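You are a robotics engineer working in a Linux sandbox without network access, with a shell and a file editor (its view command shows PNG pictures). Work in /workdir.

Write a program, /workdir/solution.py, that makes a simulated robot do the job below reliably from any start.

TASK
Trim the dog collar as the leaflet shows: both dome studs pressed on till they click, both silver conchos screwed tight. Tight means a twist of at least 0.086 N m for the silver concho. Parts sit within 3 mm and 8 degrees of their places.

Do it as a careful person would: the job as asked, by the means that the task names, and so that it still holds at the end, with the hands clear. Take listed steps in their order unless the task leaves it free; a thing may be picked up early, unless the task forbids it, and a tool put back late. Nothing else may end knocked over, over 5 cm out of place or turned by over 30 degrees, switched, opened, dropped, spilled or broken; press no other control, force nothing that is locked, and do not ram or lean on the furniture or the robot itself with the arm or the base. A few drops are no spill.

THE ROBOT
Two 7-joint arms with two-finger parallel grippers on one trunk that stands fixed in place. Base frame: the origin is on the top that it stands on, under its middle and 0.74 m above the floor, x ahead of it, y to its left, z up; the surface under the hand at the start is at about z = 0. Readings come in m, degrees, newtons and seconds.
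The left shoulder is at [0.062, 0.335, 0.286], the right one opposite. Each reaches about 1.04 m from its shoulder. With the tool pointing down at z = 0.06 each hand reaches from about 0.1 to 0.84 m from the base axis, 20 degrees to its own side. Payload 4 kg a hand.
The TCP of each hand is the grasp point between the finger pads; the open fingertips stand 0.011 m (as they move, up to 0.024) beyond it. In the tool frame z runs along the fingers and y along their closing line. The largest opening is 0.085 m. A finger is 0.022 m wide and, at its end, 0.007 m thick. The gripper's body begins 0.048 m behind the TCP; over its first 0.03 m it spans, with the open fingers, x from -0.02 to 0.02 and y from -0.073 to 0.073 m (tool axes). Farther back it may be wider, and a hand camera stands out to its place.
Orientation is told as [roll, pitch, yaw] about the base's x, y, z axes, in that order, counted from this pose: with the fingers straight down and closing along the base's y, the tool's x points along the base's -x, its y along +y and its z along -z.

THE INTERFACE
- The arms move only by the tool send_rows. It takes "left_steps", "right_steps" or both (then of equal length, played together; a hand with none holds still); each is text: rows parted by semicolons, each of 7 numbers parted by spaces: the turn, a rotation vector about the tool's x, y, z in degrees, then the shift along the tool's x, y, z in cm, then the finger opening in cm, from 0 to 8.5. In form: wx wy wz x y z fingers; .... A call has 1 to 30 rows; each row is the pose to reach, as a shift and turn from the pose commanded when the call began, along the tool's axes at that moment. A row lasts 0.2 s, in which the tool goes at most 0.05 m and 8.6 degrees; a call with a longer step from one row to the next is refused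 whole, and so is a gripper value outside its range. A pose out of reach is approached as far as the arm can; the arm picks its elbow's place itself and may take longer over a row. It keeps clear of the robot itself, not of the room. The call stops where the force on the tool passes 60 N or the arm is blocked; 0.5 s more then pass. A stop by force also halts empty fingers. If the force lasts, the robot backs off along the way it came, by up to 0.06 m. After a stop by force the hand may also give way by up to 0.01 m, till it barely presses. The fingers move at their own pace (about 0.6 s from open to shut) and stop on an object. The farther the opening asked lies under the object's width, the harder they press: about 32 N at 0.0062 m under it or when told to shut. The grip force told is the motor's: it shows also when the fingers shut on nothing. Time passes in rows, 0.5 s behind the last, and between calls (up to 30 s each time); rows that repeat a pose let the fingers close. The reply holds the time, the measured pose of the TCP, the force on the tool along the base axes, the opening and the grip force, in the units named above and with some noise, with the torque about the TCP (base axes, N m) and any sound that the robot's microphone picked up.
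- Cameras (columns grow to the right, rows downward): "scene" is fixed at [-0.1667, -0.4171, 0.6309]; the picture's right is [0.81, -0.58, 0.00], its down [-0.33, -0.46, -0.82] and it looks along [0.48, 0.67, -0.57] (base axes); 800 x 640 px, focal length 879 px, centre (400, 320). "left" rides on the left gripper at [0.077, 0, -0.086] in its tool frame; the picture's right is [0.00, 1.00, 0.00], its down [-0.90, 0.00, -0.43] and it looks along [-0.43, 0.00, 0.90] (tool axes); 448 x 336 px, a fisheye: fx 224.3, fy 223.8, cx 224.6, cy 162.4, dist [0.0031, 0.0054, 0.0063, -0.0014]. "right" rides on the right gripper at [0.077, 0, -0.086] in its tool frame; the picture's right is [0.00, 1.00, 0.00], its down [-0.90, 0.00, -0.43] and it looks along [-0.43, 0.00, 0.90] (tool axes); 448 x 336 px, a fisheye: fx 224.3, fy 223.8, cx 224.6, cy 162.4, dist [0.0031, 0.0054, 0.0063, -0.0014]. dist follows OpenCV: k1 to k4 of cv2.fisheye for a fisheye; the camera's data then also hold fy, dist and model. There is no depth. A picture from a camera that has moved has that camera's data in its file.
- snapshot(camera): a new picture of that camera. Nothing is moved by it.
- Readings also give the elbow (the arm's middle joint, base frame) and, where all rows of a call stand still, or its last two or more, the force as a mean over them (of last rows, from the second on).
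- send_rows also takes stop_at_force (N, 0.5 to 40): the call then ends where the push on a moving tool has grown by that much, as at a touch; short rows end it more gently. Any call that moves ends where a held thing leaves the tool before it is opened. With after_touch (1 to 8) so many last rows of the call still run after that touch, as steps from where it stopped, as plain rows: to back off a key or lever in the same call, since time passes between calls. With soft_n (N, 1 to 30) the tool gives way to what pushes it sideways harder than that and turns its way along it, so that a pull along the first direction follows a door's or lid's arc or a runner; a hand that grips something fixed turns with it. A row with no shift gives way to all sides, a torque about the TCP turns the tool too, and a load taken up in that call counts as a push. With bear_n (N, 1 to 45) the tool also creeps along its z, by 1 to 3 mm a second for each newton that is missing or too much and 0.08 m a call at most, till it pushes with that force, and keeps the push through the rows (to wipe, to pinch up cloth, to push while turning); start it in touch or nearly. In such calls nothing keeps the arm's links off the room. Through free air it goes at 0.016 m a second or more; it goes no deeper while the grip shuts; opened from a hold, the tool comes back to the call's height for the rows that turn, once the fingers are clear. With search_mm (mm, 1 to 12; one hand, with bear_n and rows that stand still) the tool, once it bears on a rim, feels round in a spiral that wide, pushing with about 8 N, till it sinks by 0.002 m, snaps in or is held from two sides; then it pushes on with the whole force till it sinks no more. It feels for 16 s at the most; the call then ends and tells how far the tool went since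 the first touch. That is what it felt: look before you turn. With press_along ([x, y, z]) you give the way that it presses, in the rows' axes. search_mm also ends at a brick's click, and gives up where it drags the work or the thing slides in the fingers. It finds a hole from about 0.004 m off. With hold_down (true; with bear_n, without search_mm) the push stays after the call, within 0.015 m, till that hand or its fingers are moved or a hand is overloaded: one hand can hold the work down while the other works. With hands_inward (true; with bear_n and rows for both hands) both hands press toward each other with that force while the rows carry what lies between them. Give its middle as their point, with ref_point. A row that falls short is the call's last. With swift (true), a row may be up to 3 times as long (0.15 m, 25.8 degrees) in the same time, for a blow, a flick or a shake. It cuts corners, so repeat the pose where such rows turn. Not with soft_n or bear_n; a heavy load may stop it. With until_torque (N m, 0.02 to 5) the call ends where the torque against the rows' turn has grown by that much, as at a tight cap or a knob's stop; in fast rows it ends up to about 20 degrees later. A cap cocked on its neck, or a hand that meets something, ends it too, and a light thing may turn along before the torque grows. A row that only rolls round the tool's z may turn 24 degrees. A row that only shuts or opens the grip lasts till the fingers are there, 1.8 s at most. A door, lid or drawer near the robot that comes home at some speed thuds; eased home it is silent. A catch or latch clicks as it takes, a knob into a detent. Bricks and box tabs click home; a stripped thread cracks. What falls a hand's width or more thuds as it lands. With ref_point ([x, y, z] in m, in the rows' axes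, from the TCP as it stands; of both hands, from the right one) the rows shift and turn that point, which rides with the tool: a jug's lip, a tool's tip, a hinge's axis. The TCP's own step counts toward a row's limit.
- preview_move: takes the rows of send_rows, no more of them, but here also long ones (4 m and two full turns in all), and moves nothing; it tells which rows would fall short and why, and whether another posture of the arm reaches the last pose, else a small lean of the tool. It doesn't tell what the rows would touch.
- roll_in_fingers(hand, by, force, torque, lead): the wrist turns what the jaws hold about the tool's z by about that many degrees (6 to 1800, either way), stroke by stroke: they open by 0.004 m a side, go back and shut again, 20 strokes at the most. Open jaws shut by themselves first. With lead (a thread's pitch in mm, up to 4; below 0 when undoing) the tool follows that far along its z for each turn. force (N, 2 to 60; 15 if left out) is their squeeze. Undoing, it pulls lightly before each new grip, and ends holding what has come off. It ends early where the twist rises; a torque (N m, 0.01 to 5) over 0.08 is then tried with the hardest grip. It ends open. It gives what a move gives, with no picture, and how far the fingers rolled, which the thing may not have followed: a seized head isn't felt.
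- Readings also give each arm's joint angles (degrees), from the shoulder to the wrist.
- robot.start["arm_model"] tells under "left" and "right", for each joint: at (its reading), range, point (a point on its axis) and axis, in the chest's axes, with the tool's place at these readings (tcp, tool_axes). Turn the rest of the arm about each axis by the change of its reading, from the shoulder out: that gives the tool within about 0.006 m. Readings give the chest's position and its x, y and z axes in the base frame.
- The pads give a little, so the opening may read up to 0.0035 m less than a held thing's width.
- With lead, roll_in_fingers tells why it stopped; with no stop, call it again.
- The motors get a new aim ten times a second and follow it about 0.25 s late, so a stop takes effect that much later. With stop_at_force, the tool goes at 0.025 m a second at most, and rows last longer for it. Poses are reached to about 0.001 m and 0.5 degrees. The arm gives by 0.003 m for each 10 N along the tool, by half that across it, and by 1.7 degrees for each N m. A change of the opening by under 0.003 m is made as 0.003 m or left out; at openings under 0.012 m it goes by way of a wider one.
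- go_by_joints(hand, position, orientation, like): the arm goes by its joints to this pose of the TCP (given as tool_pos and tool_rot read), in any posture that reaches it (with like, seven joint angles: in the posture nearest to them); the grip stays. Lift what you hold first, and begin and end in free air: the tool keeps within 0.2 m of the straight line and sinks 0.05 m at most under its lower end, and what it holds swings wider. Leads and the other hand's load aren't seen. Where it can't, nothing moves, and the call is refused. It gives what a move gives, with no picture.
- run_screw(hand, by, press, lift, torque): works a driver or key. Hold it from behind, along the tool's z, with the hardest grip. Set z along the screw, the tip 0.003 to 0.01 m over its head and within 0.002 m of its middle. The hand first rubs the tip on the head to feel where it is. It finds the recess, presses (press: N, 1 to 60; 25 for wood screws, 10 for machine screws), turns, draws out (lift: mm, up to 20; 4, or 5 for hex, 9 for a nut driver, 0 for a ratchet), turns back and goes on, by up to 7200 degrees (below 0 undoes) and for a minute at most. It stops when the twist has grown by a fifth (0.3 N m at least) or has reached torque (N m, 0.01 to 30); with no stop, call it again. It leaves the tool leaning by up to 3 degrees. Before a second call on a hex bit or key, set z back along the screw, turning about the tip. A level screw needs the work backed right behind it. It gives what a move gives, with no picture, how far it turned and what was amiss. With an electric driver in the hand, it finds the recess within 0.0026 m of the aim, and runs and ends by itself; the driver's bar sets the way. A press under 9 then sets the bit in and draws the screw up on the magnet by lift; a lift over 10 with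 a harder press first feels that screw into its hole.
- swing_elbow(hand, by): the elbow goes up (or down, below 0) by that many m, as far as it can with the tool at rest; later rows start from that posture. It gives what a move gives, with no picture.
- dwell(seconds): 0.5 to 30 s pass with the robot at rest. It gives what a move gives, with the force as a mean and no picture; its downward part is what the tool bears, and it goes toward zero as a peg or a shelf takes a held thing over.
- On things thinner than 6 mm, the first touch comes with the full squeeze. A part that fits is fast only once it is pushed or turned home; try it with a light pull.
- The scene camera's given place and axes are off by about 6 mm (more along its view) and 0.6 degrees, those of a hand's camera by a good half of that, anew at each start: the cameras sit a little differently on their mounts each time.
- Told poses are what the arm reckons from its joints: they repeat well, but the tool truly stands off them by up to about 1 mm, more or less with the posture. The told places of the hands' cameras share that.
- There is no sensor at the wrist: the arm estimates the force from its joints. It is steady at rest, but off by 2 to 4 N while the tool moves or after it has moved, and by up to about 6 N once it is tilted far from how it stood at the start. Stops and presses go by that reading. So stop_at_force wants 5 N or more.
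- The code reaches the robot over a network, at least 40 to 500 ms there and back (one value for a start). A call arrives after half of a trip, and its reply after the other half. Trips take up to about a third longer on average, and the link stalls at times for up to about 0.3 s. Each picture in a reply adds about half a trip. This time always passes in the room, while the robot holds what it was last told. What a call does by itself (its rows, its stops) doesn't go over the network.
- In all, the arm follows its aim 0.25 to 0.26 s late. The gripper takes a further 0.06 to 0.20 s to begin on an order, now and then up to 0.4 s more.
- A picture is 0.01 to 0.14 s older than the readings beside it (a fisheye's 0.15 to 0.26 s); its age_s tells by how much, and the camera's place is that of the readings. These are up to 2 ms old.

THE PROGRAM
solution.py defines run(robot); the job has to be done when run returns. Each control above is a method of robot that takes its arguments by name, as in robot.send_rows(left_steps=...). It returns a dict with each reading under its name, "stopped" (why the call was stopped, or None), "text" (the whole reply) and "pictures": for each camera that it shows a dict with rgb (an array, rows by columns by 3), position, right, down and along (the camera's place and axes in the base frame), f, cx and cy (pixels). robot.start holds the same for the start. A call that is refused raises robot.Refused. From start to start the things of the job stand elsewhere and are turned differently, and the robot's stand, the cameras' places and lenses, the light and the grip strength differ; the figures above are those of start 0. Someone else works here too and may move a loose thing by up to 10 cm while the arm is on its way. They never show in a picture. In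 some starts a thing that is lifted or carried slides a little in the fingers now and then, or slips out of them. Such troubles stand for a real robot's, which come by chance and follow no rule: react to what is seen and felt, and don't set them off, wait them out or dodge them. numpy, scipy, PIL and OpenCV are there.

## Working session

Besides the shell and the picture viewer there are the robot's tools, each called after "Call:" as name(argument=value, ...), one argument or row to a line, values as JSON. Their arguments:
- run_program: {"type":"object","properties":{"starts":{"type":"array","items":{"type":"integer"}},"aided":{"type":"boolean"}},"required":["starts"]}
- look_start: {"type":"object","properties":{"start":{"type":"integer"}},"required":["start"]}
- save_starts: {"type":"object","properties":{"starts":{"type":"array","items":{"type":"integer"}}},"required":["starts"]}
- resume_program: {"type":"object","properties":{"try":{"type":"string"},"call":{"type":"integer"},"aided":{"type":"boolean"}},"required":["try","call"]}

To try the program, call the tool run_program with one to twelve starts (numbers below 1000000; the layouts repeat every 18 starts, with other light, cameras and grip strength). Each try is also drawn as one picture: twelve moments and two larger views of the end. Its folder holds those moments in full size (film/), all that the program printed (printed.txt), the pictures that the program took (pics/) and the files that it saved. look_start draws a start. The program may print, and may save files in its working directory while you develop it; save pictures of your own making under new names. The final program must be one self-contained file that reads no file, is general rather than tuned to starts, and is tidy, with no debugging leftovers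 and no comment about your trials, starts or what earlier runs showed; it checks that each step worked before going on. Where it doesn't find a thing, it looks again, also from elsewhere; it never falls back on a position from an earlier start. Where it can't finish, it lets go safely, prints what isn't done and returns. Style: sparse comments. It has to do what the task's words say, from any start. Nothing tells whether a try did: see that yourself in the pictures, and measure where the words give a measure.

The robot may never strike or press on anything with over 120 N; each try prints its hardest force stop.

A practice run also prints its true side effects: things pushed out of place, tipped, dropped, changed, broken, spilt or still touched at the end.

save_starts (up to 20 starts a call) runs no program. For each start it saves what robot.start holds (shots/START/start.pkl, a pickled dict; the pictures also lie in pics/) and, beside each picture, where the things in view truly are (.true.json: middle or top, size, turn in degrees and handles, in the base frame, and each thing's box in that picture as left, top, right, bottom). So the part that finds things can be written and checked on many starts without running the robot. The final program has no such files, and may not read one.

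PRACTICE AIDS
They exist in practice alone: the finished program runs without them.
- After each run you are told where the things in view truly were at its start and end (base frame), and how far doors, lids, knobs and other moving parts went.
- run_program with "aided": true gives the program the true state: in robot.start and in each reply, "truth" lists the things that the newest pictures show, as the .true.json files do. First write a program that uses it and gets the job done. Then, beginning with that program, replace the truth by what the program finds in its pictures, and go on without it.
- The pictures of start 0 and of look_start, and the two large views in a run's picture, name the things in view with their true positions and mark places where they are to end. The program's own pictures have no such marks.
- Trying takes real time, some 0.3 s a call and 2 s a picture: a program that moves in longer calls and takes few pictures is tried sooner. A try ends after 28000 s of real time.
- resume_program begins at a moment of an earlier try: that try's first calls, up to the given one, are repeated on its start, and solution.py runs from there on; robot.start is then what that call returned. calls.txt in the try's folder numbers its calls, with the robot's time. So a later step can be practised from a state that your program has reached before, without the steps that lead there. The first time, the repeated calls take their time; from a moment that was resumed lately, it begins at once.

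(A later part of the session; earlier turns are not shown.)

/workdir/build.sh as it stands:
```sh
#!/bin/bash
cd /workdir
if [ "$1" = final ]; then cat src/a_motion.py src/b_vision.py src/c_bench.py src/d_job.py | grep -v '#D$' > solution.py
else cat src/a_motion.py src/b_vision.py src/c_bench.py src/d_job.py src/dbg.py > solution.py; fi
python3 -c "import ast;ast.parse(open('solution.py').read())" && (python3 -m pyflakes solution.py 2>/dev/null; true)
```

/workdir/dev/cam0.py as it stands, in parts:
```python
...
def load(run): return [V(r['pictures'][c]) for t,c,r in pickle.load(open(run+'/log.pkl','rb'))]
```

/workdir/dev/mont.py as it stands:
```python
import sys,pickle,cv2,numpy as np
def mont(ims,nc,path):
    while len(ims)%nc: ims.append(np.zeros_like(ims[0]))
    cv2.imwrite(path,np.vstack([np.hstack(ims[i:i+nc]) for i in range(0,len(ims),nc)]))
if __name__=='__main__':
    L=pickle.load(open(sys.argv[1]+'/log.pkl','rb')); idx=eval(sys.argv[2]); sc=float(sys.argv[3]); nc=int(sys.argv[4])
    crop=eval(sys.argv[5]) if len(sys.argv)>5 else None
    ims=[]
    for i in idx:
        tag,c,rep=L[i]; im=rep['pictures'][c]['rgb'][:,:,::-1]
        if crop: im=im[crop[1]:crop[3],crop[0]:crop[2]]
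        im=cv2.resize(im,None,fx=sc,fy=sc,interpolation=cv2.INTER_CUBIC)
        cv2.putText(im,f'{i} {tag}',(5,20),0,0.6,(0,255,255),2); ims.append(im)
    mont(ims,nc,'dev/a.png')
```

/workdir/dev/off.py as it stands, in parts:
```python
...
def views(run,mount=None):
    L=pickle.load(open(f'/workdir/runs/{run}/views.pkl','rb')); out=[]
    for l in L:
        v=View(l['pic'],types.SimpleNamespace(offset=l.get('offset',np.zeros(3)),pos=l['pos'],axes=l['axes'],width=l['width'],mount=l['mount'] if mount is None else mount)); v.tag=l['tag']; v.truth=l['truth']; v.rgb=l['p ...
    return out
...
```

```bash
cd /workdir && cat src/d_job.py; cat src/dbg.py
```

```text
TIGHT = 0.086
THREAD = 2050.0
BEAR_DOWN = 4.5 * MM
FIRM_GRIP, LIGHT_GRIP, LOOSE_GRIP = 0.0175, 0.0195, 0.033


@dataclass
class Hold:
    """A part in the fingers: the middle of its foot in the tool's axes, and its yaw from the tool's."""
    kind: Kind
    foot: np.ndarray
    lean: float
    twist: float


class Job:
    def __init__(self, robot):
        self.arm, self.idle = Arm(robot, "right"), Arm(robot, "left")
        self.bench = Bench(self.arm, self.idle)
        self.hold, self.offered, self.turned = None, set(), {}

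    def choose(self, kind, x):
        """The loose part that lies on the same side as its place."""
        parts = [part for part in self.bench.loose if part.kind is kind]
        if not parts:
            self.bench.decoys.clear()
            raise Trouble(f"no {kind.name} is to be seen")
        side = np.sign(self.bench.on_collar(x)[1] - self.bench.collar[1])
        return max(parts, key=lambda part: side * part.pose[1])

    def plan_grip(self, part):
        """Place, yaw and lean at which the fingers get lowest beside a part."""
        bench, kind = self.bench, part.kind
        grid = floor_grid(part.pose, (0.05, 0.05), 0.0, 0.5 * MM)
        relief, plans = bench.relief(grid, part), []
        if kind is PLATE:
            best = part.pose[3] + bench.along_collar() - bench.collar[3]
            options = [(best + turn, shift) for turn in (0, 180) for shift in (0, 6, -6, 12, -12)]
        else:
            options = [(bench.board[3] + turn, 0) for turn in (0, 15, -15, 30, -30, 45, 60, 75, 90, 105, 120, 135)]
        for rank, (yaw, shift) in enumerate(options):
            middle = part.pose[:3] + shift * MM * heading(yaw)
            along, across = (abs((grid - middle) @ heading(yaw + a)) / MM for a in (0, 90))
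            floor = relief[(along < 12) & (across > kind.width / 2) & (across < kind.width / 2 + 14.5)].max()
            wanted = part.pose[2] + kind.tips * MM if part.level else 0.0
            reach = finger_reach(kind.width * MM)
            place = lambda yaw, lean: (at(middle, max(wanted, floor + 0.011 * abs(np.sin(np.radians(lean)))))
                                       - reach * tool_axes(yaw, lean)[:, 2])
            lean = bench.least_lean(place, yaw)
            if lean is not None and middle[0] - 0.12 * heading(yaw)[0] < bench.back_edge:
                plans.append((max(wanted, floor) / MM + 0.1 * (rank + abs(lean)), place(yaw, lean), wrap(yaw), lean))
        if not plans:
            raise Trouble(f"the {kind.name} is out of reach")
        return min(plans, key=lambda plan: plan[0])[1:]

    def pick(self, part):
        arm, bench, kind = self.arm, self.bench, part.kind
        opening = (kind.width + 13) * MM
        bench.examine(part, self.plan_grip(part)[1], opening)
        place, yaw, lean = self.plan_grip(part)
        bench.travel(at(place, LOOK_HEIGHT), yaw, lean)
        arm.go(at(place, 0.066))
        arm.robot.tag = "hover " + kind.name  #D
        check = fit_part(arm.look(), kind, part.pose, 6 if part.level else 12)
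        note("hover", yaw, lean, part.level, check.quality(), check.pose - part.pose)  #D
        if check.quality() < 0.5 or distance(check.pose, part.pose) > (3 if part.level else 9) * MM:
            raise Trouble(f"the {kind.name} has been moved")
        arm.settle(place + 4 * MM * UP, yaw, lean, 0.4 * MM)
        arm.lower(arm.pos[2] - place[2])
        arm.fingers(kind.width * MM + 5 * MM)
        foot = arm.axes.T @ (part.pose[:3] - arm.pos) * [1, 0, 1]
        arm.fingers(0.0)
        note("grip", foot, arm.width, arm.grip, arm.pos - place)  #D
        if abs(arm.width - kind.width * MM) > 2 * MM:
            raise Trouble(f"the {kind.name} is not in the fingers")
        self.hold = Hold(kind, foot, lean, part.pose[3] - yaw)
        bench.loose.remove(part)
        arm.lower(-0.005)

    def foot(self):
        return self.arm.pos + self.arm.axes @ self.hold.foot

    def carry(self, point, yaw):
        """Bring the held part over a point, just clear of what stands on the way."""
        arm, hold = self.arm, self.hold
        goal = point - tool_axes(yaw, hold.lean) @ hold.foot
        grid = floor_grid((arm.pos + goal) / 2, abs(arm.pos - goal)[:2] / 2 + 0.05, 0.0, 2 * MM)
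        highest = max(self.bench.relief(grid)[distance(grid, self.foot(), point) < 0.045].max(), 0.02)
        height = arm.pos[2] + highest + 4 * MM - min(arm.tips(), self.foot()[2])
        self.bench.travel(at(goal, max(height, arm.pos[2])), yaw, hold.lean)

    def let_go(self, margin=6.0):
        width, self.hold = self.hold.kind.width, None
        self.arm.fingers((width + margin) * MM)
        self.arm.lower(-0.012)
        self.arm.rise(LOOK_HEIGHT)

    def set_down(self):
        """Lay the held part on the bare bench."""
        arm, bench, hold = self.arm, self.bench, self.hold
        arm.rise(0.05)
        arm.robot.tag = "spot"  #D
        view = arm.look()
        view.hide(placed(hold.kind.solid, np.r_[self.foot(), arm.yaw]))
        spot = bench.free_spot(bench.views, self.foot(), arm.yaw, view)
        if spot is not None:
            self.carry(spot, arm.yaw)
        floor = bench.relief(floor_grid(self.foot(), (0.025, 0.025), 0.0, MM)).max()
        arm.lower(min(arm.tips(), self.foot()[2]) - floor, step=2.5 * MM)
        note("set down", spot, self.foot(), arm.tips())  #D
        bench.seen_last[hold.kind] = np.r_[self.foot(), arm.yaw + hold.twist]
        self.let_go(8.0)
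        bench.add(hold.kind, bench.seen_last[hold.kind])

    def bring_over(self, x):
        """Carry the part over its post and see that neither has shifted; gives the hand's yaw."""
        arm, bench, hold = self.arm, self.bench, self.hold
        yaw = bench.along_collar()
        if hold.kind is PLATE and bench.room(bench.on_collar(x, 35), bench.collar[3] - hold.twist, hold.lean) > 0:
            yaw = wrap(bench.collar[3] - hold.twist)
        self.carry(bench.on_collar(x), yaw)
        arm.robot.tag = "over " + hold.kind.name  #D
        view, pose = arm.look(), np.r_[self.foot(), arm.yaw]
        held = fit_part(view, hold.kind, pose)
        slid = (arm.axes.T @ (held.pose - pose)[:3])[0]
        view.hide(placed(hold.kind.solid, held.pose))
        note("over", held.quality(), slid * 1e3, tr(hold.kind.name, pose, arm))  #D
        bench.check_unmoved(view, x)
        if abs(slid) > 3 * MM:
            raise Trouble(f"the {hold.kind.name} has slid in the fingers")
        return yaw

    def find_post(self, x, yaw):
        """Lower the part onto its post, trying round about while it meets the post's top."""
        arm, hold, kind = self.arm, self.hold, self.hold.kind
        goal = self.bench.on_collar(x, kind.post_top + 2.5) - tool_axes(yaw, hold.lean) @ hold.foot
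        rings = [(0.0, 0)] + [(1.2, a) for a in (0, 180, 90, 270)] + [(2.1, a) for a in (0, 180, 55, 235, 125, 305)]
        for radius, angle in rings:
            arm.settle(goal + radius * MM * heading(yaw + angle), yaw, hold.lean)
            miss = arm.axes.T @ (arm.pos - goal)  #D
            arm.lower(self.foot()[2] - (kind.post_top - 3.3) * MM, step=MM)
            depth = kind.post_top - self.foot()[2] / MM
            note("probe", kind.name, miss[:2], "depth", depth, arm.force / 1e3, arm.heard)  #D
            if depth > 1.8 or kind is CONCHO:
                return
            arm.lower(-0.007)
            if depth < -1.5:
                break
        raise Trouble(f"the {kind.name} does not go onto its post")

    def put_on(self, x):
        arm, kind = self.arm, self.hold.kind
        yaw = self.bring_over(x)
        self.offered.add((kind, x))
        self.turned[x] = 0.0
        self.find_post(x, yaw)
        if kind in (PLATE, ROSETTE):
            floor = STRAP_TOP * MM * (kind is PLATE)
            arm.lower(max(0.0, min(arm.tips() - floor, self.foot()[2] - kind.seat * MM) - MM))
        self.bench.seen_last[kind] = np.r_[self.foot(), arm.yaw + self.hold.twist]
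        self.let_go()

    def press_until_click(self):
        arm = self.arm
        arm.heard.clear()
        for force in (20, 32, 45):
            arm.bear(force)
            note("bear", force, arm.pos, arm.force / 1e3, arm.heard)  #D
            if any("snap" in line or "click" in line for line in arm.heard):
                return True
        return False

    def press_home(self, kind, x):
        """Press on a part with the fingertips and feel that it lies on its seat."""
        arm, bench = self.arm, self.bench
        top, yaw = (kind.seat + kind.height) * MM, bench.along_collar()
        place = at(bench.on_collar(x), LOOK_HEIGHT)
        bench.travel(place, yaw, 0.0, 0.013 * (kind is ROSETTE))
        proud, clicked = arm.feel(top, 0.011, 0.003), False
        note("home", kind.name, proud * 1e3)  #D
        if kind is STUD and -2 * MM < proud < 3.5 * MM:
            clicked = self.press_until_click()
            arm.rise(arm.pos[2] + 0.01)
            proud = arm.feel(top, 0.008, 0.003)
            note("home", kind.name, proud * 1e3)  #D
        arm.rise(LOOK_HEIGHT)
        if proud < -2 * MM:
            self.offered.discard((kind, x))
            raise Trouble(f"the {kind.name} is not on its place")
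        if proud > (0.9 if kind is STUD and not clicked else 1.5) * MM:
            bench.add(kind, np.r_[bench.on_collar(x), bench.collar[3]])
            bench.loose[-1].level = False
            self.pick(bench.loose[-1])
            raise Trouble(f"the {kind.name} does not lie on its seat")

    def stroke(self, place, yaw, turn, squeeze):
        """Turn the concho, bearing down so that the collar stays put; gives the rise of the twist."""
        arm, down = self.arm, place - BEAR_DOWN * UP
        arc = lambda a, b: [tool_axes(c) for c in np.linspace(a, b, int(abs(a - b) / 22) + 2)]
        arm.play([(place, axes, LOOSE_GRIP) for axes in arc(yaw + wrap(arm.yaw - yaw), yaw) + [tool_axes(yaw)]]
                 + [(pos, tool_axes(yaw), squeeze) for pos in (place, place, down, down)])
        if arm.stopped or abs(arm.width - CONCHO.width * MM) > 2.5 * MM:
            raise Trouble("the concho is not in the fingers")
        before = arm.torque[2]
        arm.play([(down, axes, squeeze) for axes in arc(yaw, yaw - turn)[1:]], until_torque=0.45)
        rise = arm.torque[2] - before
        note("stroke", f"{rise:.2f} {wrap(yaw - arm.yaw):.0f} g{arm.grip:.0f} F{arm.force[2]:.0f}", tr("concho", place), tr("collar", place)[-12:], arm.heard[-1:])  #D
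        arm.fingers(LOOSE_GRIP)
        return rise

    def screw_tight(self, x):
        """Run the concho down its thread, then turn on till the pads slip at well over the twist asked."""
        arm, bench = self.arm, self.bench
        place = bench.on_collar(x, CONCHO.seat + 1.4) + finger_reach(CONCHO.width * MM) * UP
        middle = arm.azimuth(place) - 180
        yaws = [a for a in np.arange(middle + 60, middle - 100, -5) if bench.room(place, a) > 0]
        if len(yaws) < 12:
            raise Trouble("the concho is out of reach")
        yaw, span = yaws[0], min(yaws[0] - yaws[-1], 120)
        bench.travel(at(place, LOOK_HEIGHT), yaw, 0.0, 0.036)
        arm.settle(place + 0.012 * UP, yaw, 0.0, 0.5 * MM)
        arm.lower(arm.pos[2] - place[2], step=3 * MM)
        while self.turned[x] < THREAD - 10:
            self.stroke(place, yaw, min(span, THREAD - self.turned[x]), LIGHT_GRIP)
            self.turned[x] += max(wrap(yaw - arm.yaw), 5)
        twists = []
        while len(twists) < 5 or np.mean(twists[-5:]) < 1.45 * TIGHT:
            if len(twists) > 20:
                raise Trouble("the concho does not get tight")
            turn, start = 30 + 6 * (len(twists) % 5), yaw - (span - 54) * (len(twists) % 2)
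            twists.append(self.stroke(place, start, turn, FIRM_GRIP if len(twists) < 10 else 0.0))
        note("screwed", np.round(twists, 2).tolist())  #D
        arm.rise(LOOK_HEIGHT)

    def bring_within_reach(self):
        """Slide the collar over the bench if the hand could not work on it where it lies."""
        arm, bench = self.arm, self.bench
        if bench.elbow_room(bench.collar) > 0:
            return
        shift, yaw = bench.better_place(), bench.along_collar()
        if shift is None:
            raise Trouble("there is no room to work on the collar")
        for x in (0, -100, 105, 135, -157, 165, 190):
            place = bench.on_collar(x, 0.8) + finger_reach(0.032) * UP
            grid = floor_grid(place, (0.04, 0.04), 0.0, MM)
            beside = bench.relief(grid, bench.collar)[distance(grid, place) < 0.036].max()
            if beside == 0 and min(bench.room(place + f * shift, yaw) for f in (0, 0.3, 0.6, 1)) > 0.005:
                break
        else:
            raise Trouble("the collar is out of reach")
        bench.travel(at(place, LOOK_HEIGHT), yaw, 0.0, 0.043)
        bench.check_unmoved(arm.look(), x)
        arm.go(place + 0.012 * UP)
        arm.lower(arm.pos[2] - place[2], step=3 * MM)
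        arm.fingers(0.0)
        if abs(arm.width - 0.032) > 3 * MM:
            raise Trouble("the collar is not in the fingers")
        arm.go(at(arm.pos + shift, place[2] + 0.5 * MM), step=0.012)
        arm.fingers(0.043)
        bench.collar = bench.collar + np.r_[at(arm.pos - place, 0.0), 0.0]
        note("slid", bench.collar, bench.elbow_room(bench.collar), tr("collar", bench.collar))  #D
        arm.rise(LOOK_HEIGHT)

    def fit(self, kind, x):
        bench = self.bench
        if not (bench.look_at_place(kind, x) and (kind, x) in self.offered):
            part = self.choose(kind, x)
            self.pick(part)
            if not part.level:
                self.set_down()
                self.pick(bench.loose[-1])
            self.put_on(x)
            if not bench.look_at_place(kind, x) and kind is not STUD:
                raise Trouble(f"the {kind.name} is not on its place")
        if kind is CONCHO:
            self.screw_tight(x)
        else:
            self.press_home(kind, x)
        bench.fitted.append((kind, x))
        bench.loose = [part for part in bench.loose if distance(part.pose, bench.on_collar(x)) > 6 * MM]
        note("FITTED", kind.name, x, tr(kind.name, bench.on_collar(x)))  #D

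    def free_the_hand(self):
        arm, hold = self.arm, self.hold
        if hold:
            self.bench.seen_last[hold.kind] = np.r_[self.foot(), arm.yaw + hold.twist]
            if arm.width > (hold.kind.width - 4) * MM:
                return self.set_down()
            self.hold = None
        elif arm.width > 3 * MM:
            arm.fingers(min(arm.width + 8 * MM, 0.085))
        arm.rise(LOOK_HEIGHT)

    def undone(self):
        return [item for item in ORDER if item not in self.bench.fitted]

    def work(self):
        self.idle.park()
        setbacks, lost = 0, True
        while self.undone() and setbacks < 7:
            try:
                if lost:
                    self.free_the_hand()
                    self.bench.look_round()
                    self.bring_within_reach()
                self.fit(*self.undone()[0])
                setbacks, lost = 0, False
            except (Trouble, self.arm.robot.Refused) as trouble:
                print("Looking again:", trouble)
                note("TROUBLE", trouble)  #D
                setbacks, lost = setbacks + 1, True
                if setbacks > 3: break  #D
        self.free_the_hand()
        self.arm.rise(0.2)


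def run(robot):
    robot = Spy(robot); ROBOT.append(robot)  #D
    job = Job(robot)
    try:
        job.work()
    except (Trouble, robot.Refused) as trouble:
        print("Stopped:", trouble)
    finally:  #D
        dump()  #D
    left = [kind.name for kind, _ in job.undone()]
    print("Not done: " + ", ".join(left) if left else "The collar is trimmed.")

# ---- development logging ----
import pickle as _pk, time as _time
LOG=[]; CALLS=[]; TRUTH={}
class Spy:
    def __init__(s,r): s.r=r; s.start=r.start; s.Refused=r.Refused; s.n=0; s.tag=''; s.truth=r.start.get('truth'); s.t=0
    def __getattr__(s,name):
        f=getattr(s.r,name)
        def g(**kw):
            rep=f(**kw); s.n+=1
            if 'truth' in rep: s.truth=rep['truth']
            if rep.get('time_s'): s.t=rep['time_s']
            CALLS.append((s.n,name,s.tag,kw,{k:v for k,v in rep.items() if k!='pictures'}))
            return rep
        return g
_look=Arm.look
def _l(self):
    pic=self.robot.snapshot(camera=self.side)["pictures"][self.side]
    LOG.append(dict(tag=self.robot.tag,n=self.robot.n,pic=pic,pos=self.pos,axes=self.axes,width=self.width,mount=self.mount.copy(),offset=self.offset.copy(),truth=self.robot.truth,side=self.side))
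    return View(pic,self)
Arm.look=_l
def dump():
    _pk.dump(LOG,open('views.pkl','wb')); _pk.dump(CALLS,open('calls.pkl','wb'))
ROBOT=[]
def _f(v):
    if isinstance(v,np.ndarray):
        w=v*1e3
        if len(v)==4: w[3]=v[3]
        return '['+' '.join(f'{x:.2f}'.rstrip('0').rstrip('.') if abs(x)<10 else f'{x:.1f}' for x in w)+']'
    if isinstance(v,(float,np.floating)): return f'{v:.4f}' if abs(v)<.1 else f'{v:.2f}'
    return str(v)
_NOTES=open('notes.txt','w')
def note(*a):
    r=ROBOT[0]; print(f'#{r.n} v{len(LOG)-1} t{r.t:.0f}',*[_f(v) for v in a],file=_NOTES,flush=True)
def tr(name,p,arm=None):
    T=[t for t in ROBOT[0].truth or [] if t['name'].endswith(name)]
    if not T: return ''
    t=min(T,key=lambda t:np.linalg.norm(np.array(t['centre'][:2])-p[:2]))
    d=np.array([*t['centre'][:2],t['foot_top_z'][0]])-p[:3]*[1,1,arm is not None]
    if arm: d=arm.axes.T@d
    return f"TRUE{_f(d)} y{t['yaw']:.0f} tilt{t['tilt']}"
```

```bash
cd /workdir && ./build.sh && wc -l solution.py && ls runs | tail -5 && cat dev/sum.py
```

```text
1243 solution.py
026_start5
027_start1
027_start16
027_start2
027_start3
import sys,glob,re,os
for d in sorted(glob.glob(f'/workdir/runs/{sys.argv[1]}*')):
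    if not os.path.exists(d+'/notes.txt'): continue
    L=open(d+'/notes.txt').read().split('\n')
    pat=sys.argv[2] if len(sys.argv)>2 else 'TROUBLE|screwed|slid|shift'
    print('==',os.path.basename(d))
    for l in L:
        if re.search(pat,l): print('  ',l[:190])
```

Call:
run_program(
  starts=[16,2,6,7],
  aided=true,
)

```text
start 16: the program ran to its end; ended at 785 s after 400 calls; force stops 0; side effects: none; picture: runs/028_start16/film.png
truly, at the start (base frame, m): dog collar middle [0.205, 0.396, 0.006], turned -82.0 degrees; brass plate middle [0.352, 0.265, 0.018], turned -87.0 degrees; leather rosette middle [0.34, 0.46, 0.019], turned -87.0 degrees; leather rosette middle [0.359, 0.133, 0.019], turned -87.0 degrees; silver concho middle [0.344, 0.395, 0.022], turned 93.0 degrees; dome stud middle [0.347, 0.342, 0.022], turned 93.0 degrees; silver concho middle [0.363, 0.071, 0.022], turned 93.0 degrees; dome stud middle [0.356, 0.188, 0.022], turned 93.0 degrees; collar leaflet middle [0.521, 0.204, 0.133], turned -88.0 degrees; maul head middle [0.32, -0.095, 0.031], turned -90.0 degrees; leather ring middle [0.23, -0.04, 0.006], turned -90.0 degrees; peg board middle [0.351, 0.268, 0.01], turned -87.0 degrees; leather ring middle [0.23, -0.11, 0.006], turned -90.0 degrees; leather ring middle [0.16, -0.04, 0.006], turned -90.0 degrees; leather ring middle [0.16, -0.11, 0.006], turned -90.0 degrees; maul leaflet middle [0.519, -0.25, 0.133], turned -90.0 degrees
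truly, at the end (base frame, m): dog collar middle [0.22, 0.269, 0.006], turned -90.0 degrees; brass plate middle [0.22, 0.265, 0.006], turned -90.0 degrees; leather rosette middle [0.221, 0.341, 0.006], turned -90.0 degrees; leather rosette middle [0.22, 0.189, 0.006], turned -86.0 degrees; silver concho middle [0.22, 0.341, 0.014], turned 173.0 degrees; dome stud middle [0.22, 0.292, 0.013], turned 90.0 degrees; silver concho middle [0.22, 0.189, 0.014], turned 163.0 degrees; dome stud middle [0.22, 0.238, 0.013], turned 90.0 degrees; peg board middle [0.351, 0.268, 0.01], turned -87.0 degrees; collar leaflet middle [0.521, 0.204, 0.133], turned -88.0 degrees; leather ring middle [0.23, -0.04, 0.006], turned -90.0 degrees; leather ring middle [0.16, -0.04, 0.006], turned -90.0 degrees
The collar is trimmed.

start 2: the program ran to its end; ended at 799 s after 387 calls; force stops 0; side effects: none; picture: runs/028_start2/film.png
truly, at the start (base frame, m): dog collar middle [0.192, 0.2, 0.006], turned 92.0 degrees; brass plate middle [0.305, 0.078, 0.018], turned -90.0 degrees; leather rosette middle [0.305, 0.273, 0.019], turned -90.0 degrees; leather rosette middle [0.305, -0.055, 0.019], turned -90.0 degrees; silver concho middle [0.305, 0.208, 0.022], turned 90.0 degrees; dome stud middle [0.305, 0.155, 0.022], turned 90.0 degrees; silver concho middle [0.305, -0.117, 0.022], turned 90.0 degrees; dome stud middle [0.305, 0.001, 0.022], turned 90.0 degrees; collar leaflet middle [0.462, 0.093, 0.133], turned -92.0 degrees; peg board middle [0.305, 0.08, 0.01], turned -90.0 degrees; maul head middle [0.32, -0.295, 0.031], turned -90.0 degrees; leather ring middle [0.23, -0.24, 0.006], turned -90.0 degrees
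truly, at the end (base frame, m): dog collar middle [0.194, 0.205, 0.006], turned 89.0 degrees; brass plate middle [0.194, 0.208, 0.006], turned 89.0 degrees; leather rosette middle [0.194, 0.284, 0.006], turned -91.0 degrees; leather rosette middle [0.193, 0.132, 0.006], turned -76.0 degrees; silver concho middle [0.195, 0.284, 0.014], turned 169.0 degrees; dome stud middle [0.194, 0.235, 0.013], turned 89.0 degrees; silver concho middle [0.193, 0.132, 0.014], turned 169.0 degrees; dome stud middle [0.193, 0.181, 0.013], turned 89.0 degrees; peg board middle [0.305, 0.08, 0.01], turned -90.0 degrees; collar leaflet middle [0.462, 0.093, 0.133], turned -92.0 degrees; leather ring middle [0.16, -0.24, 0.006], turned -90.0 degrees; leather ring middle [0.23, -0.24, 0.006], turned -90.0 degrees
The collar is trimmed.

start 6: the program ran to its end; ended at 809 s after 456 calls; force stops 0; side effects: none; picture: runs/028_start6/film.png
truly, at the start (base frame, m): dog collar middle [0.258, 0.116, 0.006], turned 100.0 degrees; brass plate middle [0.405, 0.077, 0.018], turned -90.0 degrees; leather rosette middle [0.405, 0.272, 0.019], turned -90.0 degrees; leather rosette middle [0.405, -0.056, 0.019], turned -90.0 degrees; silver concho middle [0.405, 0.207, 0.022], turned 90.0 degrees; dome stud middle [0.405, 0.154, 0.022], turned 90.0 degrees; silver concho middle [0.405, -0.118, 0.022], turned 90.0 degrees; dome stud middle [0.405, 0.0, 0.022], turned 90.0 degrees; collar leaflet middle [0.589, 0.017, 0.133], turned -98.0 degrees; peg board middle [0.405, 0.08, 0.01], turned -90.0 degrees; leather ring middle [0.33, -0.24, 0.006], turned -90.0 degrees; leather ring middle [0.26, -0.24, 0.006], turned -90.0 degrees; maul head middle [0.42, -0.295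, 0.031], turned -90.0 degrees; leather ring middle [0.33, -0.31, 0.006], turned -90.0 degrees; leather ring middle [0.26, -0.31, 0.006], turned -90.0 degrees
truly, at the end (base frame, m): dog collar middle [0.26, 0.119, 0.006], turned 100.0 degrees; brass plate middle [0.26, 0.123, 0.006], turned 100.0 degrees; leather rosette middle [0.247, 0.198, 0.006], turned -86.0 degrees; leather rosette middle [0.272, 0.048, 0.007], turned -81.0 degrees; silver concho middle [0.247, 0.197, 0.014], turned -177.0 degrees; dome stud middle [0.255, 0.149, 0.013], turned 99.0 degrees; silver concho middle [0.368, -0.072, 0.012], turned 90.0 degrees; dome stud middle [0.264, 0.096, 0.013], turned 99.0 degrees; peg board middle [0.405, 0.08, 0.01], turned -90.0 degrees; leather ring middle [0.26, -0.24, 0.006], turned -90.0 degrees; leather ring middle [0.33, -0.24, 0.006], turned -90.0 degrees; collar leaflet middle [0.589, 0.017, 0.133], turned -98.0 degrees; leather ring middle [0.26, -0.31, 0.006], turned -90.0 degrees; maul head middle [0.42, -0.295, 0.031], turned -90.0 degrees; leather ring middle [0.33, -0.31, 0.006], turned -90.0 degrees
Looking again: the right arm fell short (stopped in row 6 (right hand): the held thing left the tool; the commanded pose is now the measured one)
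Looking again: the concho is not in the fingers
Looking again: the concho is not where it was seen
Looking again: no concho is to be seen
Not done: concho

start 7: the program ran to its end; ended at 881 s after 489 calls; force stops 0; side effects: none; picture: runs/028_start7/film.png
truly, at the start (base frame, m): dog collar middle [0.238, 0.106, 0.006], turned 98.0 degrees; brass plate middle [0.347, 0.17, 0.018], turned -93.0 degrees; leather rosette middle [0.357, 0.365, 0.019], turned -93.0 degrees; leather rosette middle [0.341, 0.037, 0.019], turned -93.0 degrees; silver concho middle [0.353, 0.3, 0.022], turned 87.0 degrees; dome stud middle [0.351, 0.247, 0.022], turned 87.0 degrees; silver concho middle [0.338, -0.025, 0.022], turned 87.0 degrees; dome stud middle [0.343, 0.093, 0.022], turned 87.0 degrees; collar leaflet middle [0.594, -0.012, 0.133], turned -89.0 degrees; peg board middle [0.347, 0.172, 0.01], turned -93.0 degrees
truly, at the end (base frame, m): dog collar middle [0.245, 0.106, 0.006], turned 94.0 degrees; brass plate middle [0.245, 0.11, 0.006], turned 94.0 degrees; leather rosette middle [0.239, 0.186, 0.006], turned -86.0 degrees; leather rosette middle [0.251, 0.034, 0.006], turned -80.0 degrees; silver concho middle [0.239, 0.186, 0.014], turned 162.0 degrees; dome stud middle [0.243, 0.137, 0.013], turned 114.0 degrees; silver concho middle [0.25, 0.034, 0.014], turned 178.0 degrees; dome stud middle [0.247, 0.083, 0.013], turned 94.0 degrees; peg board middle [0.349, 0.172, 0.01], turned -93.0 degrees; leather ring middle [0.26, -0.24, 0.006], turned -90.0 degrees; leather ring middle [0.33, -0.24, 0.006], turned -90.0 degrees; collar leaflet middle [0.594, -0.012, 0.133], turned -89.0 degrees; leather ring middle [0.26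, -0.31, 0.006], turned -90.0 degrees; leather ring middle [0.33, -0.31, 0.006], turned -90.0 degrees; maul head middle [0.42, -0.295, 0.031], turned -90.0 degrees
The collar is trimmed.
```

```bash
cd /workdir && python3 dev/sum.py 028 'TROUBLE|screwed|slid|shift|shows|seek|set down' ; tail -60 runs/028_start6/notes.txt | cut -c1-200
```

```text
== 028_start16
   #27 v9 t52 shift [20.0 -130.0 0] 0.0199 0.0098
   #34 v10 t68 slid [226.1 264.4 0 -81.4] 0.0200 TRUE[-1.14 1.57 -1] y-82 tilt0
   #295 v40 t542 screwed [0.04, 0.07, 0.07, 0.1, 0.04, 0.09, 0.17, 0.33]
   #397 v45 t776 screwed [-0.05, 0.12, 0.11, 0.13, 0.21, 0.19]
== 028_start2
   #283 v39 t550 screwed [0.24, 0.2, 0.14, 0.16, 0.08]
   #384 v44 t790 screwed [0.37, 0.17, 0.26, 0.17, 0.25]
== 028_start6
   #352 v39 t634 screwed [0.2, 0.24, 0.13, 0.11, 0.0]
   #368 v42 t657 TROUBLE the right arm fell short (stopped in row 6 (right hand): the held thing left the tool; the commanded pose is now the measured one)
   #390 v52 t694 shows plate 0.63
   #390 v52 t694 shows rosette 0.16
   #390 v52 t694 shows rosette 0.51
   #390 v52 t694 seek concho 0.66 [375.0 -75.0 12.0 -90.0]
   #403 v55 t713 TROUBLE the concho is not in the fingers
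   #426 v65 t753 shows plate 0.63
   #426 v65 t753 shows rosette 0.16
   #426 v65 t753 shows rosette 0.51
   #426 v65 t753 seek concho 0.29 [241.5 187.5 12.0 -90.0]
   #430 v67 t761 TROUBLE the concho is not where it was seen
   #452 v77 t798 shows plate 0.63
   #452 v77 t798 shows rosette 0.16
   #452 v77 t798 shows rosette 0.51
   #452 v77 t798 seek concho 0.20 [184.5 438.0 12.0 -90.0]
   #454 v78 t803 TROUBLE no concho is to be seen
== 028_start7
   #384 v39 t662 screwed [0.19, -0.16, 0.03, -0.07, 0.04, -0.15, 0.19, 0.04, 0.02, 0.3, 0.15]
   #486 v44 t872 screwed [0.36, 0.2, -0.04, 0.27, 0.23]
#357 v41 t642 part concho 0.90 [1.0] [405.2 -116.8 17.0 -90.0] [0 -0 0 0]
#360 v42 t645 hover -89.97 0.0000 True 0.90 [0.34 0.03 0 0]
#365 v42 t652 grip [0.17 0 24.9] 0.0229 31.00 [-0.27 -0.17 -0.29]
#368 v42 t657 TROUBLE the right arm fell short (stopped in row 6 (right hand): the held thing left the tool; the commanded pose is now the measured one)
#374 v44 t667 survey 0.53 [256.0 144.0 0 -80.5] 0.74 [404.0 80.0 0 -90.0]
#390 v52 t694 ends [0.8, 0.95]
#390 v52 t694 mount [-1.32 -0.76 4.69] [-0.23 0.24 -0.01] 0.19 [259.3 122.6 0 99.5] [405.7 79.5 0 -90.0] [0.63 0.32 0.31 0.24]
#390 v52 t694 shows plate 0.63
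#390 v52 t694 shows rosette 0.16
#390 v52 t694 shows rosette 0.51
#390 v52 t694 place -0.19 plate 0.0001
#390 v52 t694 place -0.13 stud 0.0005
#390 v52 t694 place -0.0745 stud 0.0010
#390 v52 t694 place 0.0025 stud 0.0003
#390 v52 t694 place 0.0795 plate 0.0001
#390 v52 t694 place 0.14 plate 0.0002
#390 v52 t694 place 0.20 plate 0.0019
#390 v52 t694 seek concho 0.66 [375.0 -75.0 12.0 -90.0]
#392 v53 t699 part concho 0.0295 [0.47] [270.2 43.1 8.5 99.5] [-1.67 -4.56 0 0]
#392 v53 t699 aim -76.00 0.95 {'strap': 0.83, ('rosette', -76.0): 1.0} [0.3 0.57 0 0.06]
#394 v54 t702 part concho 0.64 [0.65] [367.1 -70.0 0 -90.0] [-7.88 4.96 0 0]
#394 v54 t702 part concho 0.64 [0.65] [367.1 -70.0 0 -90.0] [0.01 -0 0 0]
#397 v55 t704 hover -90.03 0.0000 False 0.82 [4.01 -1.61 0 0]
#403 v55 t713 grip [-0.26 -0 33.2] 0.0109 30.20 [0.07 -0.46 1.51]
#403 v55 t713 TROUBLE the concho is not in the fingers
#410 v57 t726 survey 0.52 [256.0 146.0 0 -80.5] 0.74 [404.0 80.0 0 -90.0]
#426 v65 t753 ends [0.67, 0.96]
#426 v65 t753 mount [-1.32 -0.76 4.69] [-0.23 0.24 -0.01] 0.20 [259.2 122.7 0 99.5] [404.9 79.5 0 -90.2] [0.52 0.72 0.3 0.23]
#426 v65 t753 shows plate 0.63
#426 v65 t753 shows rosette 0.16
#426 v65 t753 shows rosette 0.51
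#426 v65 t753 place -0.19 plate 0.0000
#426 v65 t753 place -0.13 stud 0.0007
#426 v65 t753 place -0.0745 stud 0.0035
#426 v65 t753 place 0.0025 stud 0.0003
#426 v65 t753 place 0.0795 stud 0.0009
#426 v65 t753 place 0.14 plate 0.0000
#426 v65 t753 place 0.20 plate 0.0034
#426 v65 t753 seek concho 0.29 [241.5 187.5 12.0 -90.0]
#428 v66 t759 part concho 0.0271 [0.49] [270.0 43.7 8.5 99.5] [-1.78 -4.04 0 0]
#428 v66 t759 aim -76.00 0.94 {'strap': 0.81, ('rosette', -76.0): 1.0} [0.21 0.4 0 0.05]
#430 v67 t761 part concho 1.00 [1.0] [247.1 197.6 8.5 -90.0] [5.61 10.1 0 0]
#430 v67 t761 TROUBLE the concho is not where it was seen
#436 v69 t771 survey 0.52 [256.0 146.0 0 -80.5] 0.74 [404.0 80.0 0 -90.0]
#452 v77 t798 ends [0.65, 0.95]
#452 v77 t798 mount [-1.32 -0.76 4.69] [-0.23 0.24 -0.01] 0.22 [259.2 122.6 0 99.5] [404.8 79.4 0 -90.2] [0.7 0.44 0.31 0.23]
#452 v77 t798 shows plate 0.63
#452 v77 t798 shows rosette 0.16
#452 v77 t798 shows rosette 0.51
#452 v77 t798 place -0.19 plate 0.0003
#452 v77 t798 place -0.13 stud 0.0029
#452 v77 t798 place -0.0745 stud 0.0007
#452 v77 t798 place 0.0025 stud 0.0005
#452 v77 t798 place 0.0795 plate 0.0003
#452 v77 t798 place 0.14 plate 0.0003
#452 v77 t798 place 0.20 plate 0.0003
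#452 v77 t798 seek concho 0.20 [184.5 438.0 12.0 -90.0]
#454 v78 t803 part concho 0.0295 [0.49] [269.9 42.7 8.5 99.5] [-1.87 -4.84 0 0]
#454 v78 t803 aim -76.00 0.94 {'strap': 0.83, ('rosette', -76.0): 1.0} [0.21 0.35 0 0.1]
#454 v78 t803 TROUBLE no concho is to be seen
```

View /workdir/runs/028_start6/film.png

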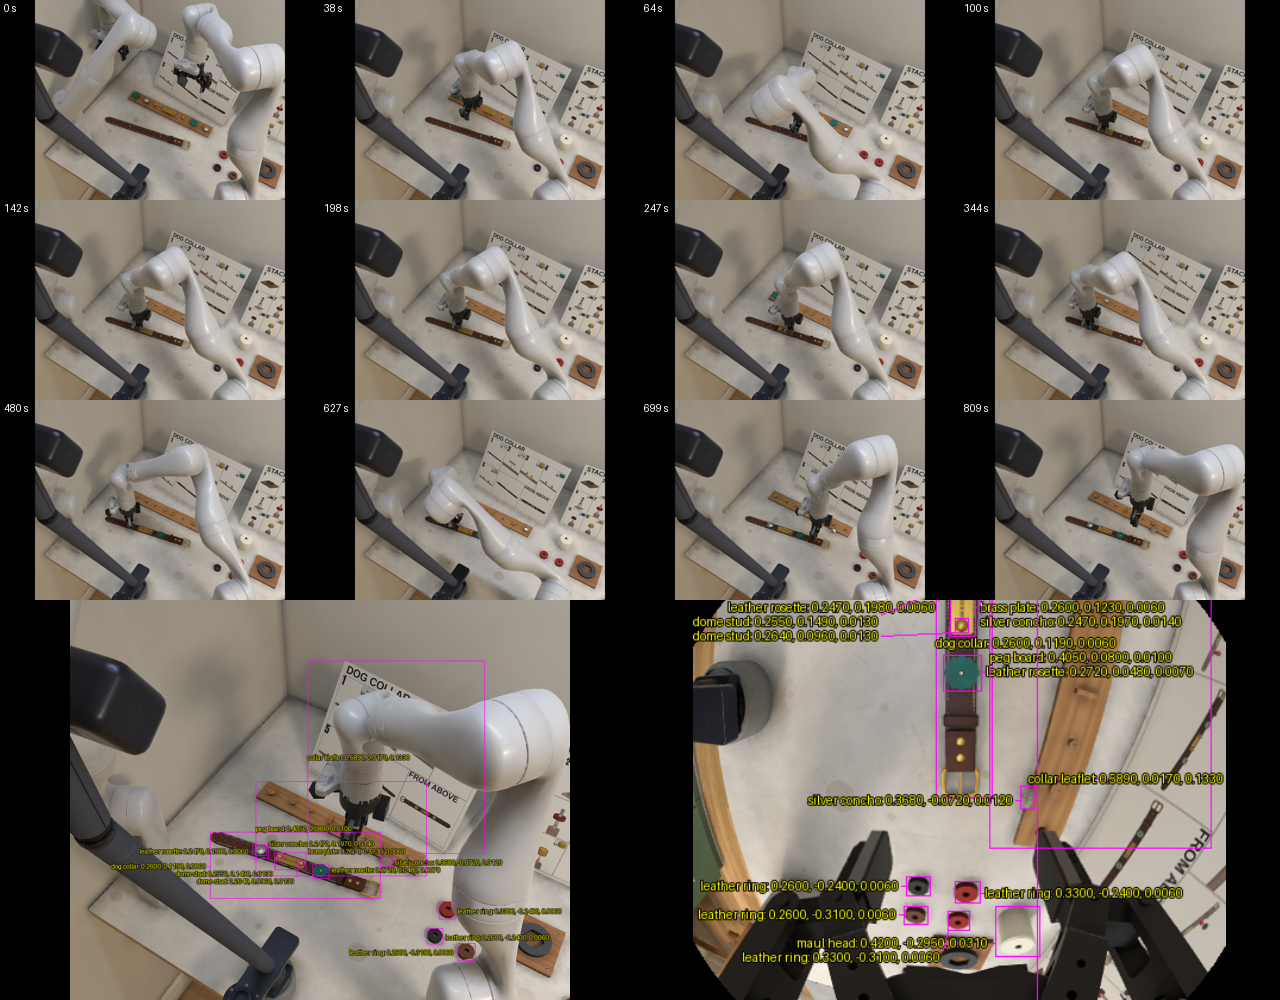

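```bash
cd /workdir && cat dev/vm.py; python3 dev/vm.py 028_start6 "54 55" 2 2; python3 - <<'E'
import pickle
V=pickle.load(open('runs/028_start6/views.pkl','rb'))
for i in (42,43,54,55,56,60,78):
    for t in V[i]['truth']:
        if 'concho' in t['name']: print(i,t['centre'],t['tilt'],t['yaw'],t['foot_top_z'])
E
```

```text
import sys,pickle,cv2,numpy as np
sys.path.insert(0,'/workdir/dev')
from mont import mont
if __name__=='__main__':
    ims=[]
    sc=float(sys.argv[3]); nc=int(sys.argv[4]); crop=eval(sys.argv[5]) if len(sys.argv)>5 else None
    for r in sys.argv[1].split(','):
        L=pickle.load(open(f'/workdir/runs/{r}/views.pkl','rb'))
        sel=eval(sys.argv[2],{'L':L,'n':len(L)})
        for i in sel:
            im=L[i]['pic']['rgb'][:,:,::-1]
            if crop: im=im[crop[1]:crop[3],crop[0]:crop[2]]
            im=cv2.resize(im,None,fx=sc,fy=sc,interpolation=cv2.INTER_CUBIC if sc>=1 else cv2.INTER_AREA)
            cv2.putText(im,f"{i} {L[i]['tag']}",(3,14),0,0.45,(0,255,255),1); ims.append(im)
    mont(ims,nc,'/workdir/dev/a.png')
42 [0.247, 0.197, 0.014] 0 -177.0 [0.008, 0.019]
42 [0.405, -0.118, 0.022] 0 90.0 [0.017, 0.028]
43 [0.247, 0.197, 0.014] 0 -177.0 [0.008, 0.019]
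43 [0.368, -0.071, 0.011] 34 69.0 [-0.002, 0.024]
54 [0.247, 0.197, 0.014] 0 -177.0 [0.008, 0.019]
54 [0.368, -0.071, 0.011] 34 69.0 [-0.002, 0.024]
55 [0.247, 0.197, 0.014] 0 -177.0 [0.008, 0.019]
55 [0.368, -0.071, 0.011] 34 69.0 [-0.002, 0.024]
56 [0.247, 0.197, 0.014] 0 -177.0 [0.008, 0.019]
56 [0.368, -0.072, 0.012] 90 90.0 [-0.003, 0.026]
60 [0.247, 0.197, 0.014] 0 -177.0 [0.008, 0.019]
60 [0.368, -0.072, 0.012] 90 90.0 [-0.003, 0.026]
78 [0.247, 0.197, 0.014] 0 -177.0 [0.008, 0.019]
78 [0.368, -0.072, 0.012] 90 90.0 [-0.003, 0.026]Traceback (most recent call last):
  File "/workdir/dev/vm.py", line 9, in <module>
    sel=eval(sys.argv[2],{'L':L,'n':len(L)})
  File "<string>", line 1
    54 55
       ^^
SyntaxError: invalid syntax
```

View /workdir/dev/a.png

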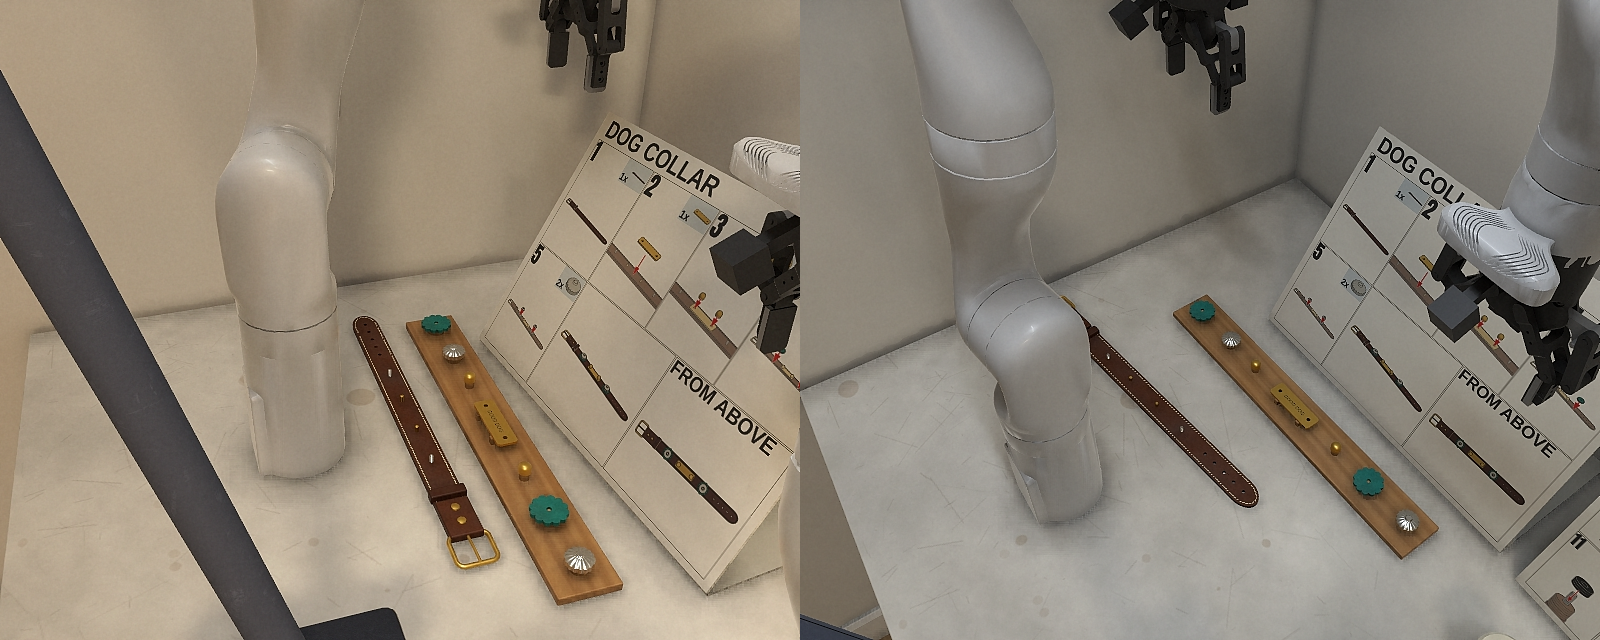

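```bash
cd /workdir && python3 dev/vm.py 028_start6 "[54,55,62,63]" 1.8 2
```

```text
(no output)
```

View /workdir/dev/a.png

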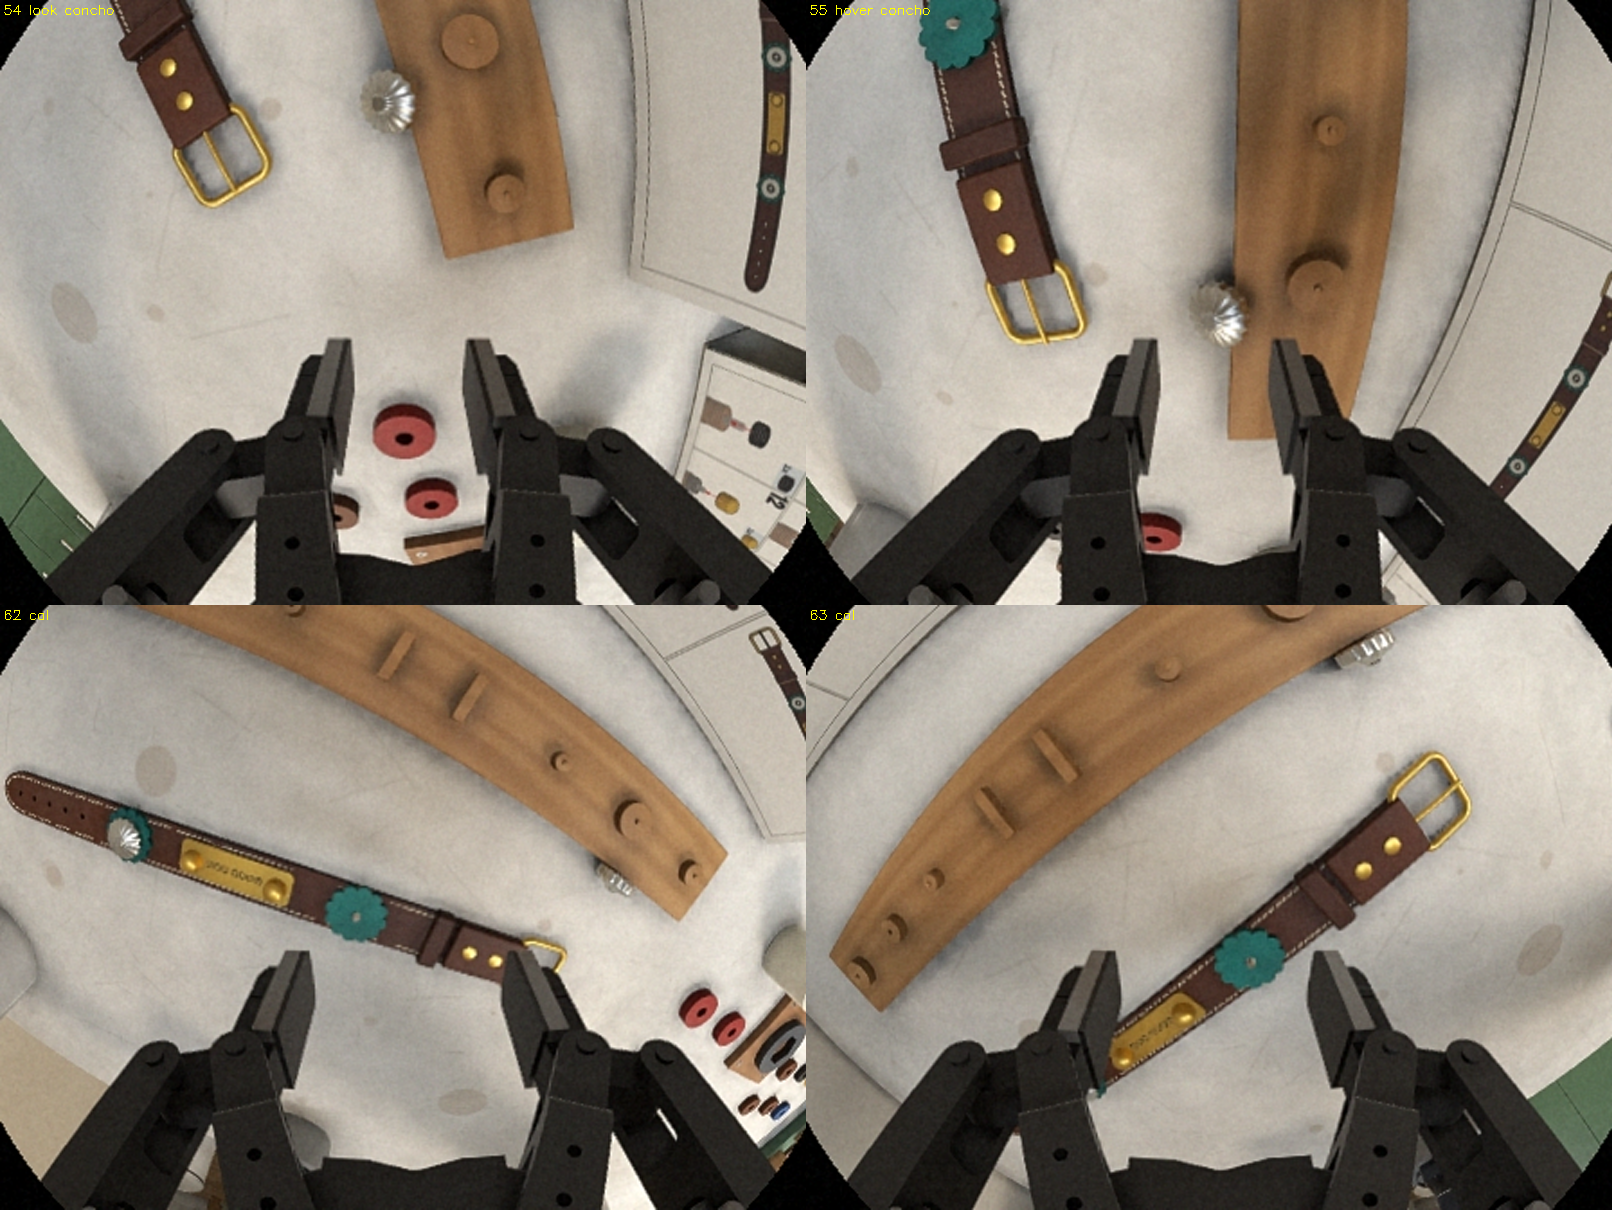

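```bash
cd /workdir && cat > dev/slips.py <<'E'
import sys,glob,pickle,os,numpy as np
for d in sorted(glob.glob(f'/workdir/runs/{sys.argv[1]}*')):
    if not os.path.exists(d+'/calls.pkl'): continue
    try: C=pickle.load(open(d+'/calls.pkl','rb'))
    except Exception as e: continue
    for k,(n,name,tag,kw,rep) in enumerate(C):
        if rep.get('stopped') and 'left the tool' in rep['stopped']:
            kind=tag.split()[-1]
            prev=C[k-1][4]
            nxt=next((c[4]['truth'] for c in C[k+1:] if c[1]=='snapshot' and 'truth' in c[4]),[])
            T=[(t['centre'],t['tilt']) for t in nxt if t['name'].endswith(kind)]
            print(os.path.basename(d),n,f"t{rep['time_s']:.0f} dt{rep['time_s']-prev['time_s']:.1f}",tag,rep['stopped'][11:17],len(kw.get('right_steps','').split(';')),np.round(prev['right_tool_pos'],3),np.round(rep['right_tool_pos'],3),T)
E
python3 dev/slips.py 0; ls runs | wc -l; ls runs | sed 's/.*start//' | sort -n | uniq -c | tr '\n' ' '
```

```text
019_start13 98 t178 dt1.2 over plate row 4  4 [0.292 0.113 0.06 ] [0.28  0.037 0.06 ] []
020_start6 101 t144 dt1.8 ref row 5  7 [ 0.406 -0.055  0.06 ] [0.313 0.026 0.05 ] []
026_start2 47 t95 dt3.1 hover plate row 13 13 [0.191 0.204 0.048] [0.19  0.204 0.049] [([0.191, 0.203, 0.013], 0)]
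028_start6 368 t657 dt1.6 hover concho row 6  9 [ 0.405 -0.117  0.048] [ 0.322 -0.015  0.047] [([0.247, 0.197, 0.014], 0), ([0.368, -0.071, 0.011], 34)]
43
      8 0       3 1       4 2       2 3       1 4       1 5       3 6       2 7       1 8      14 13       3 16       1 19 
```

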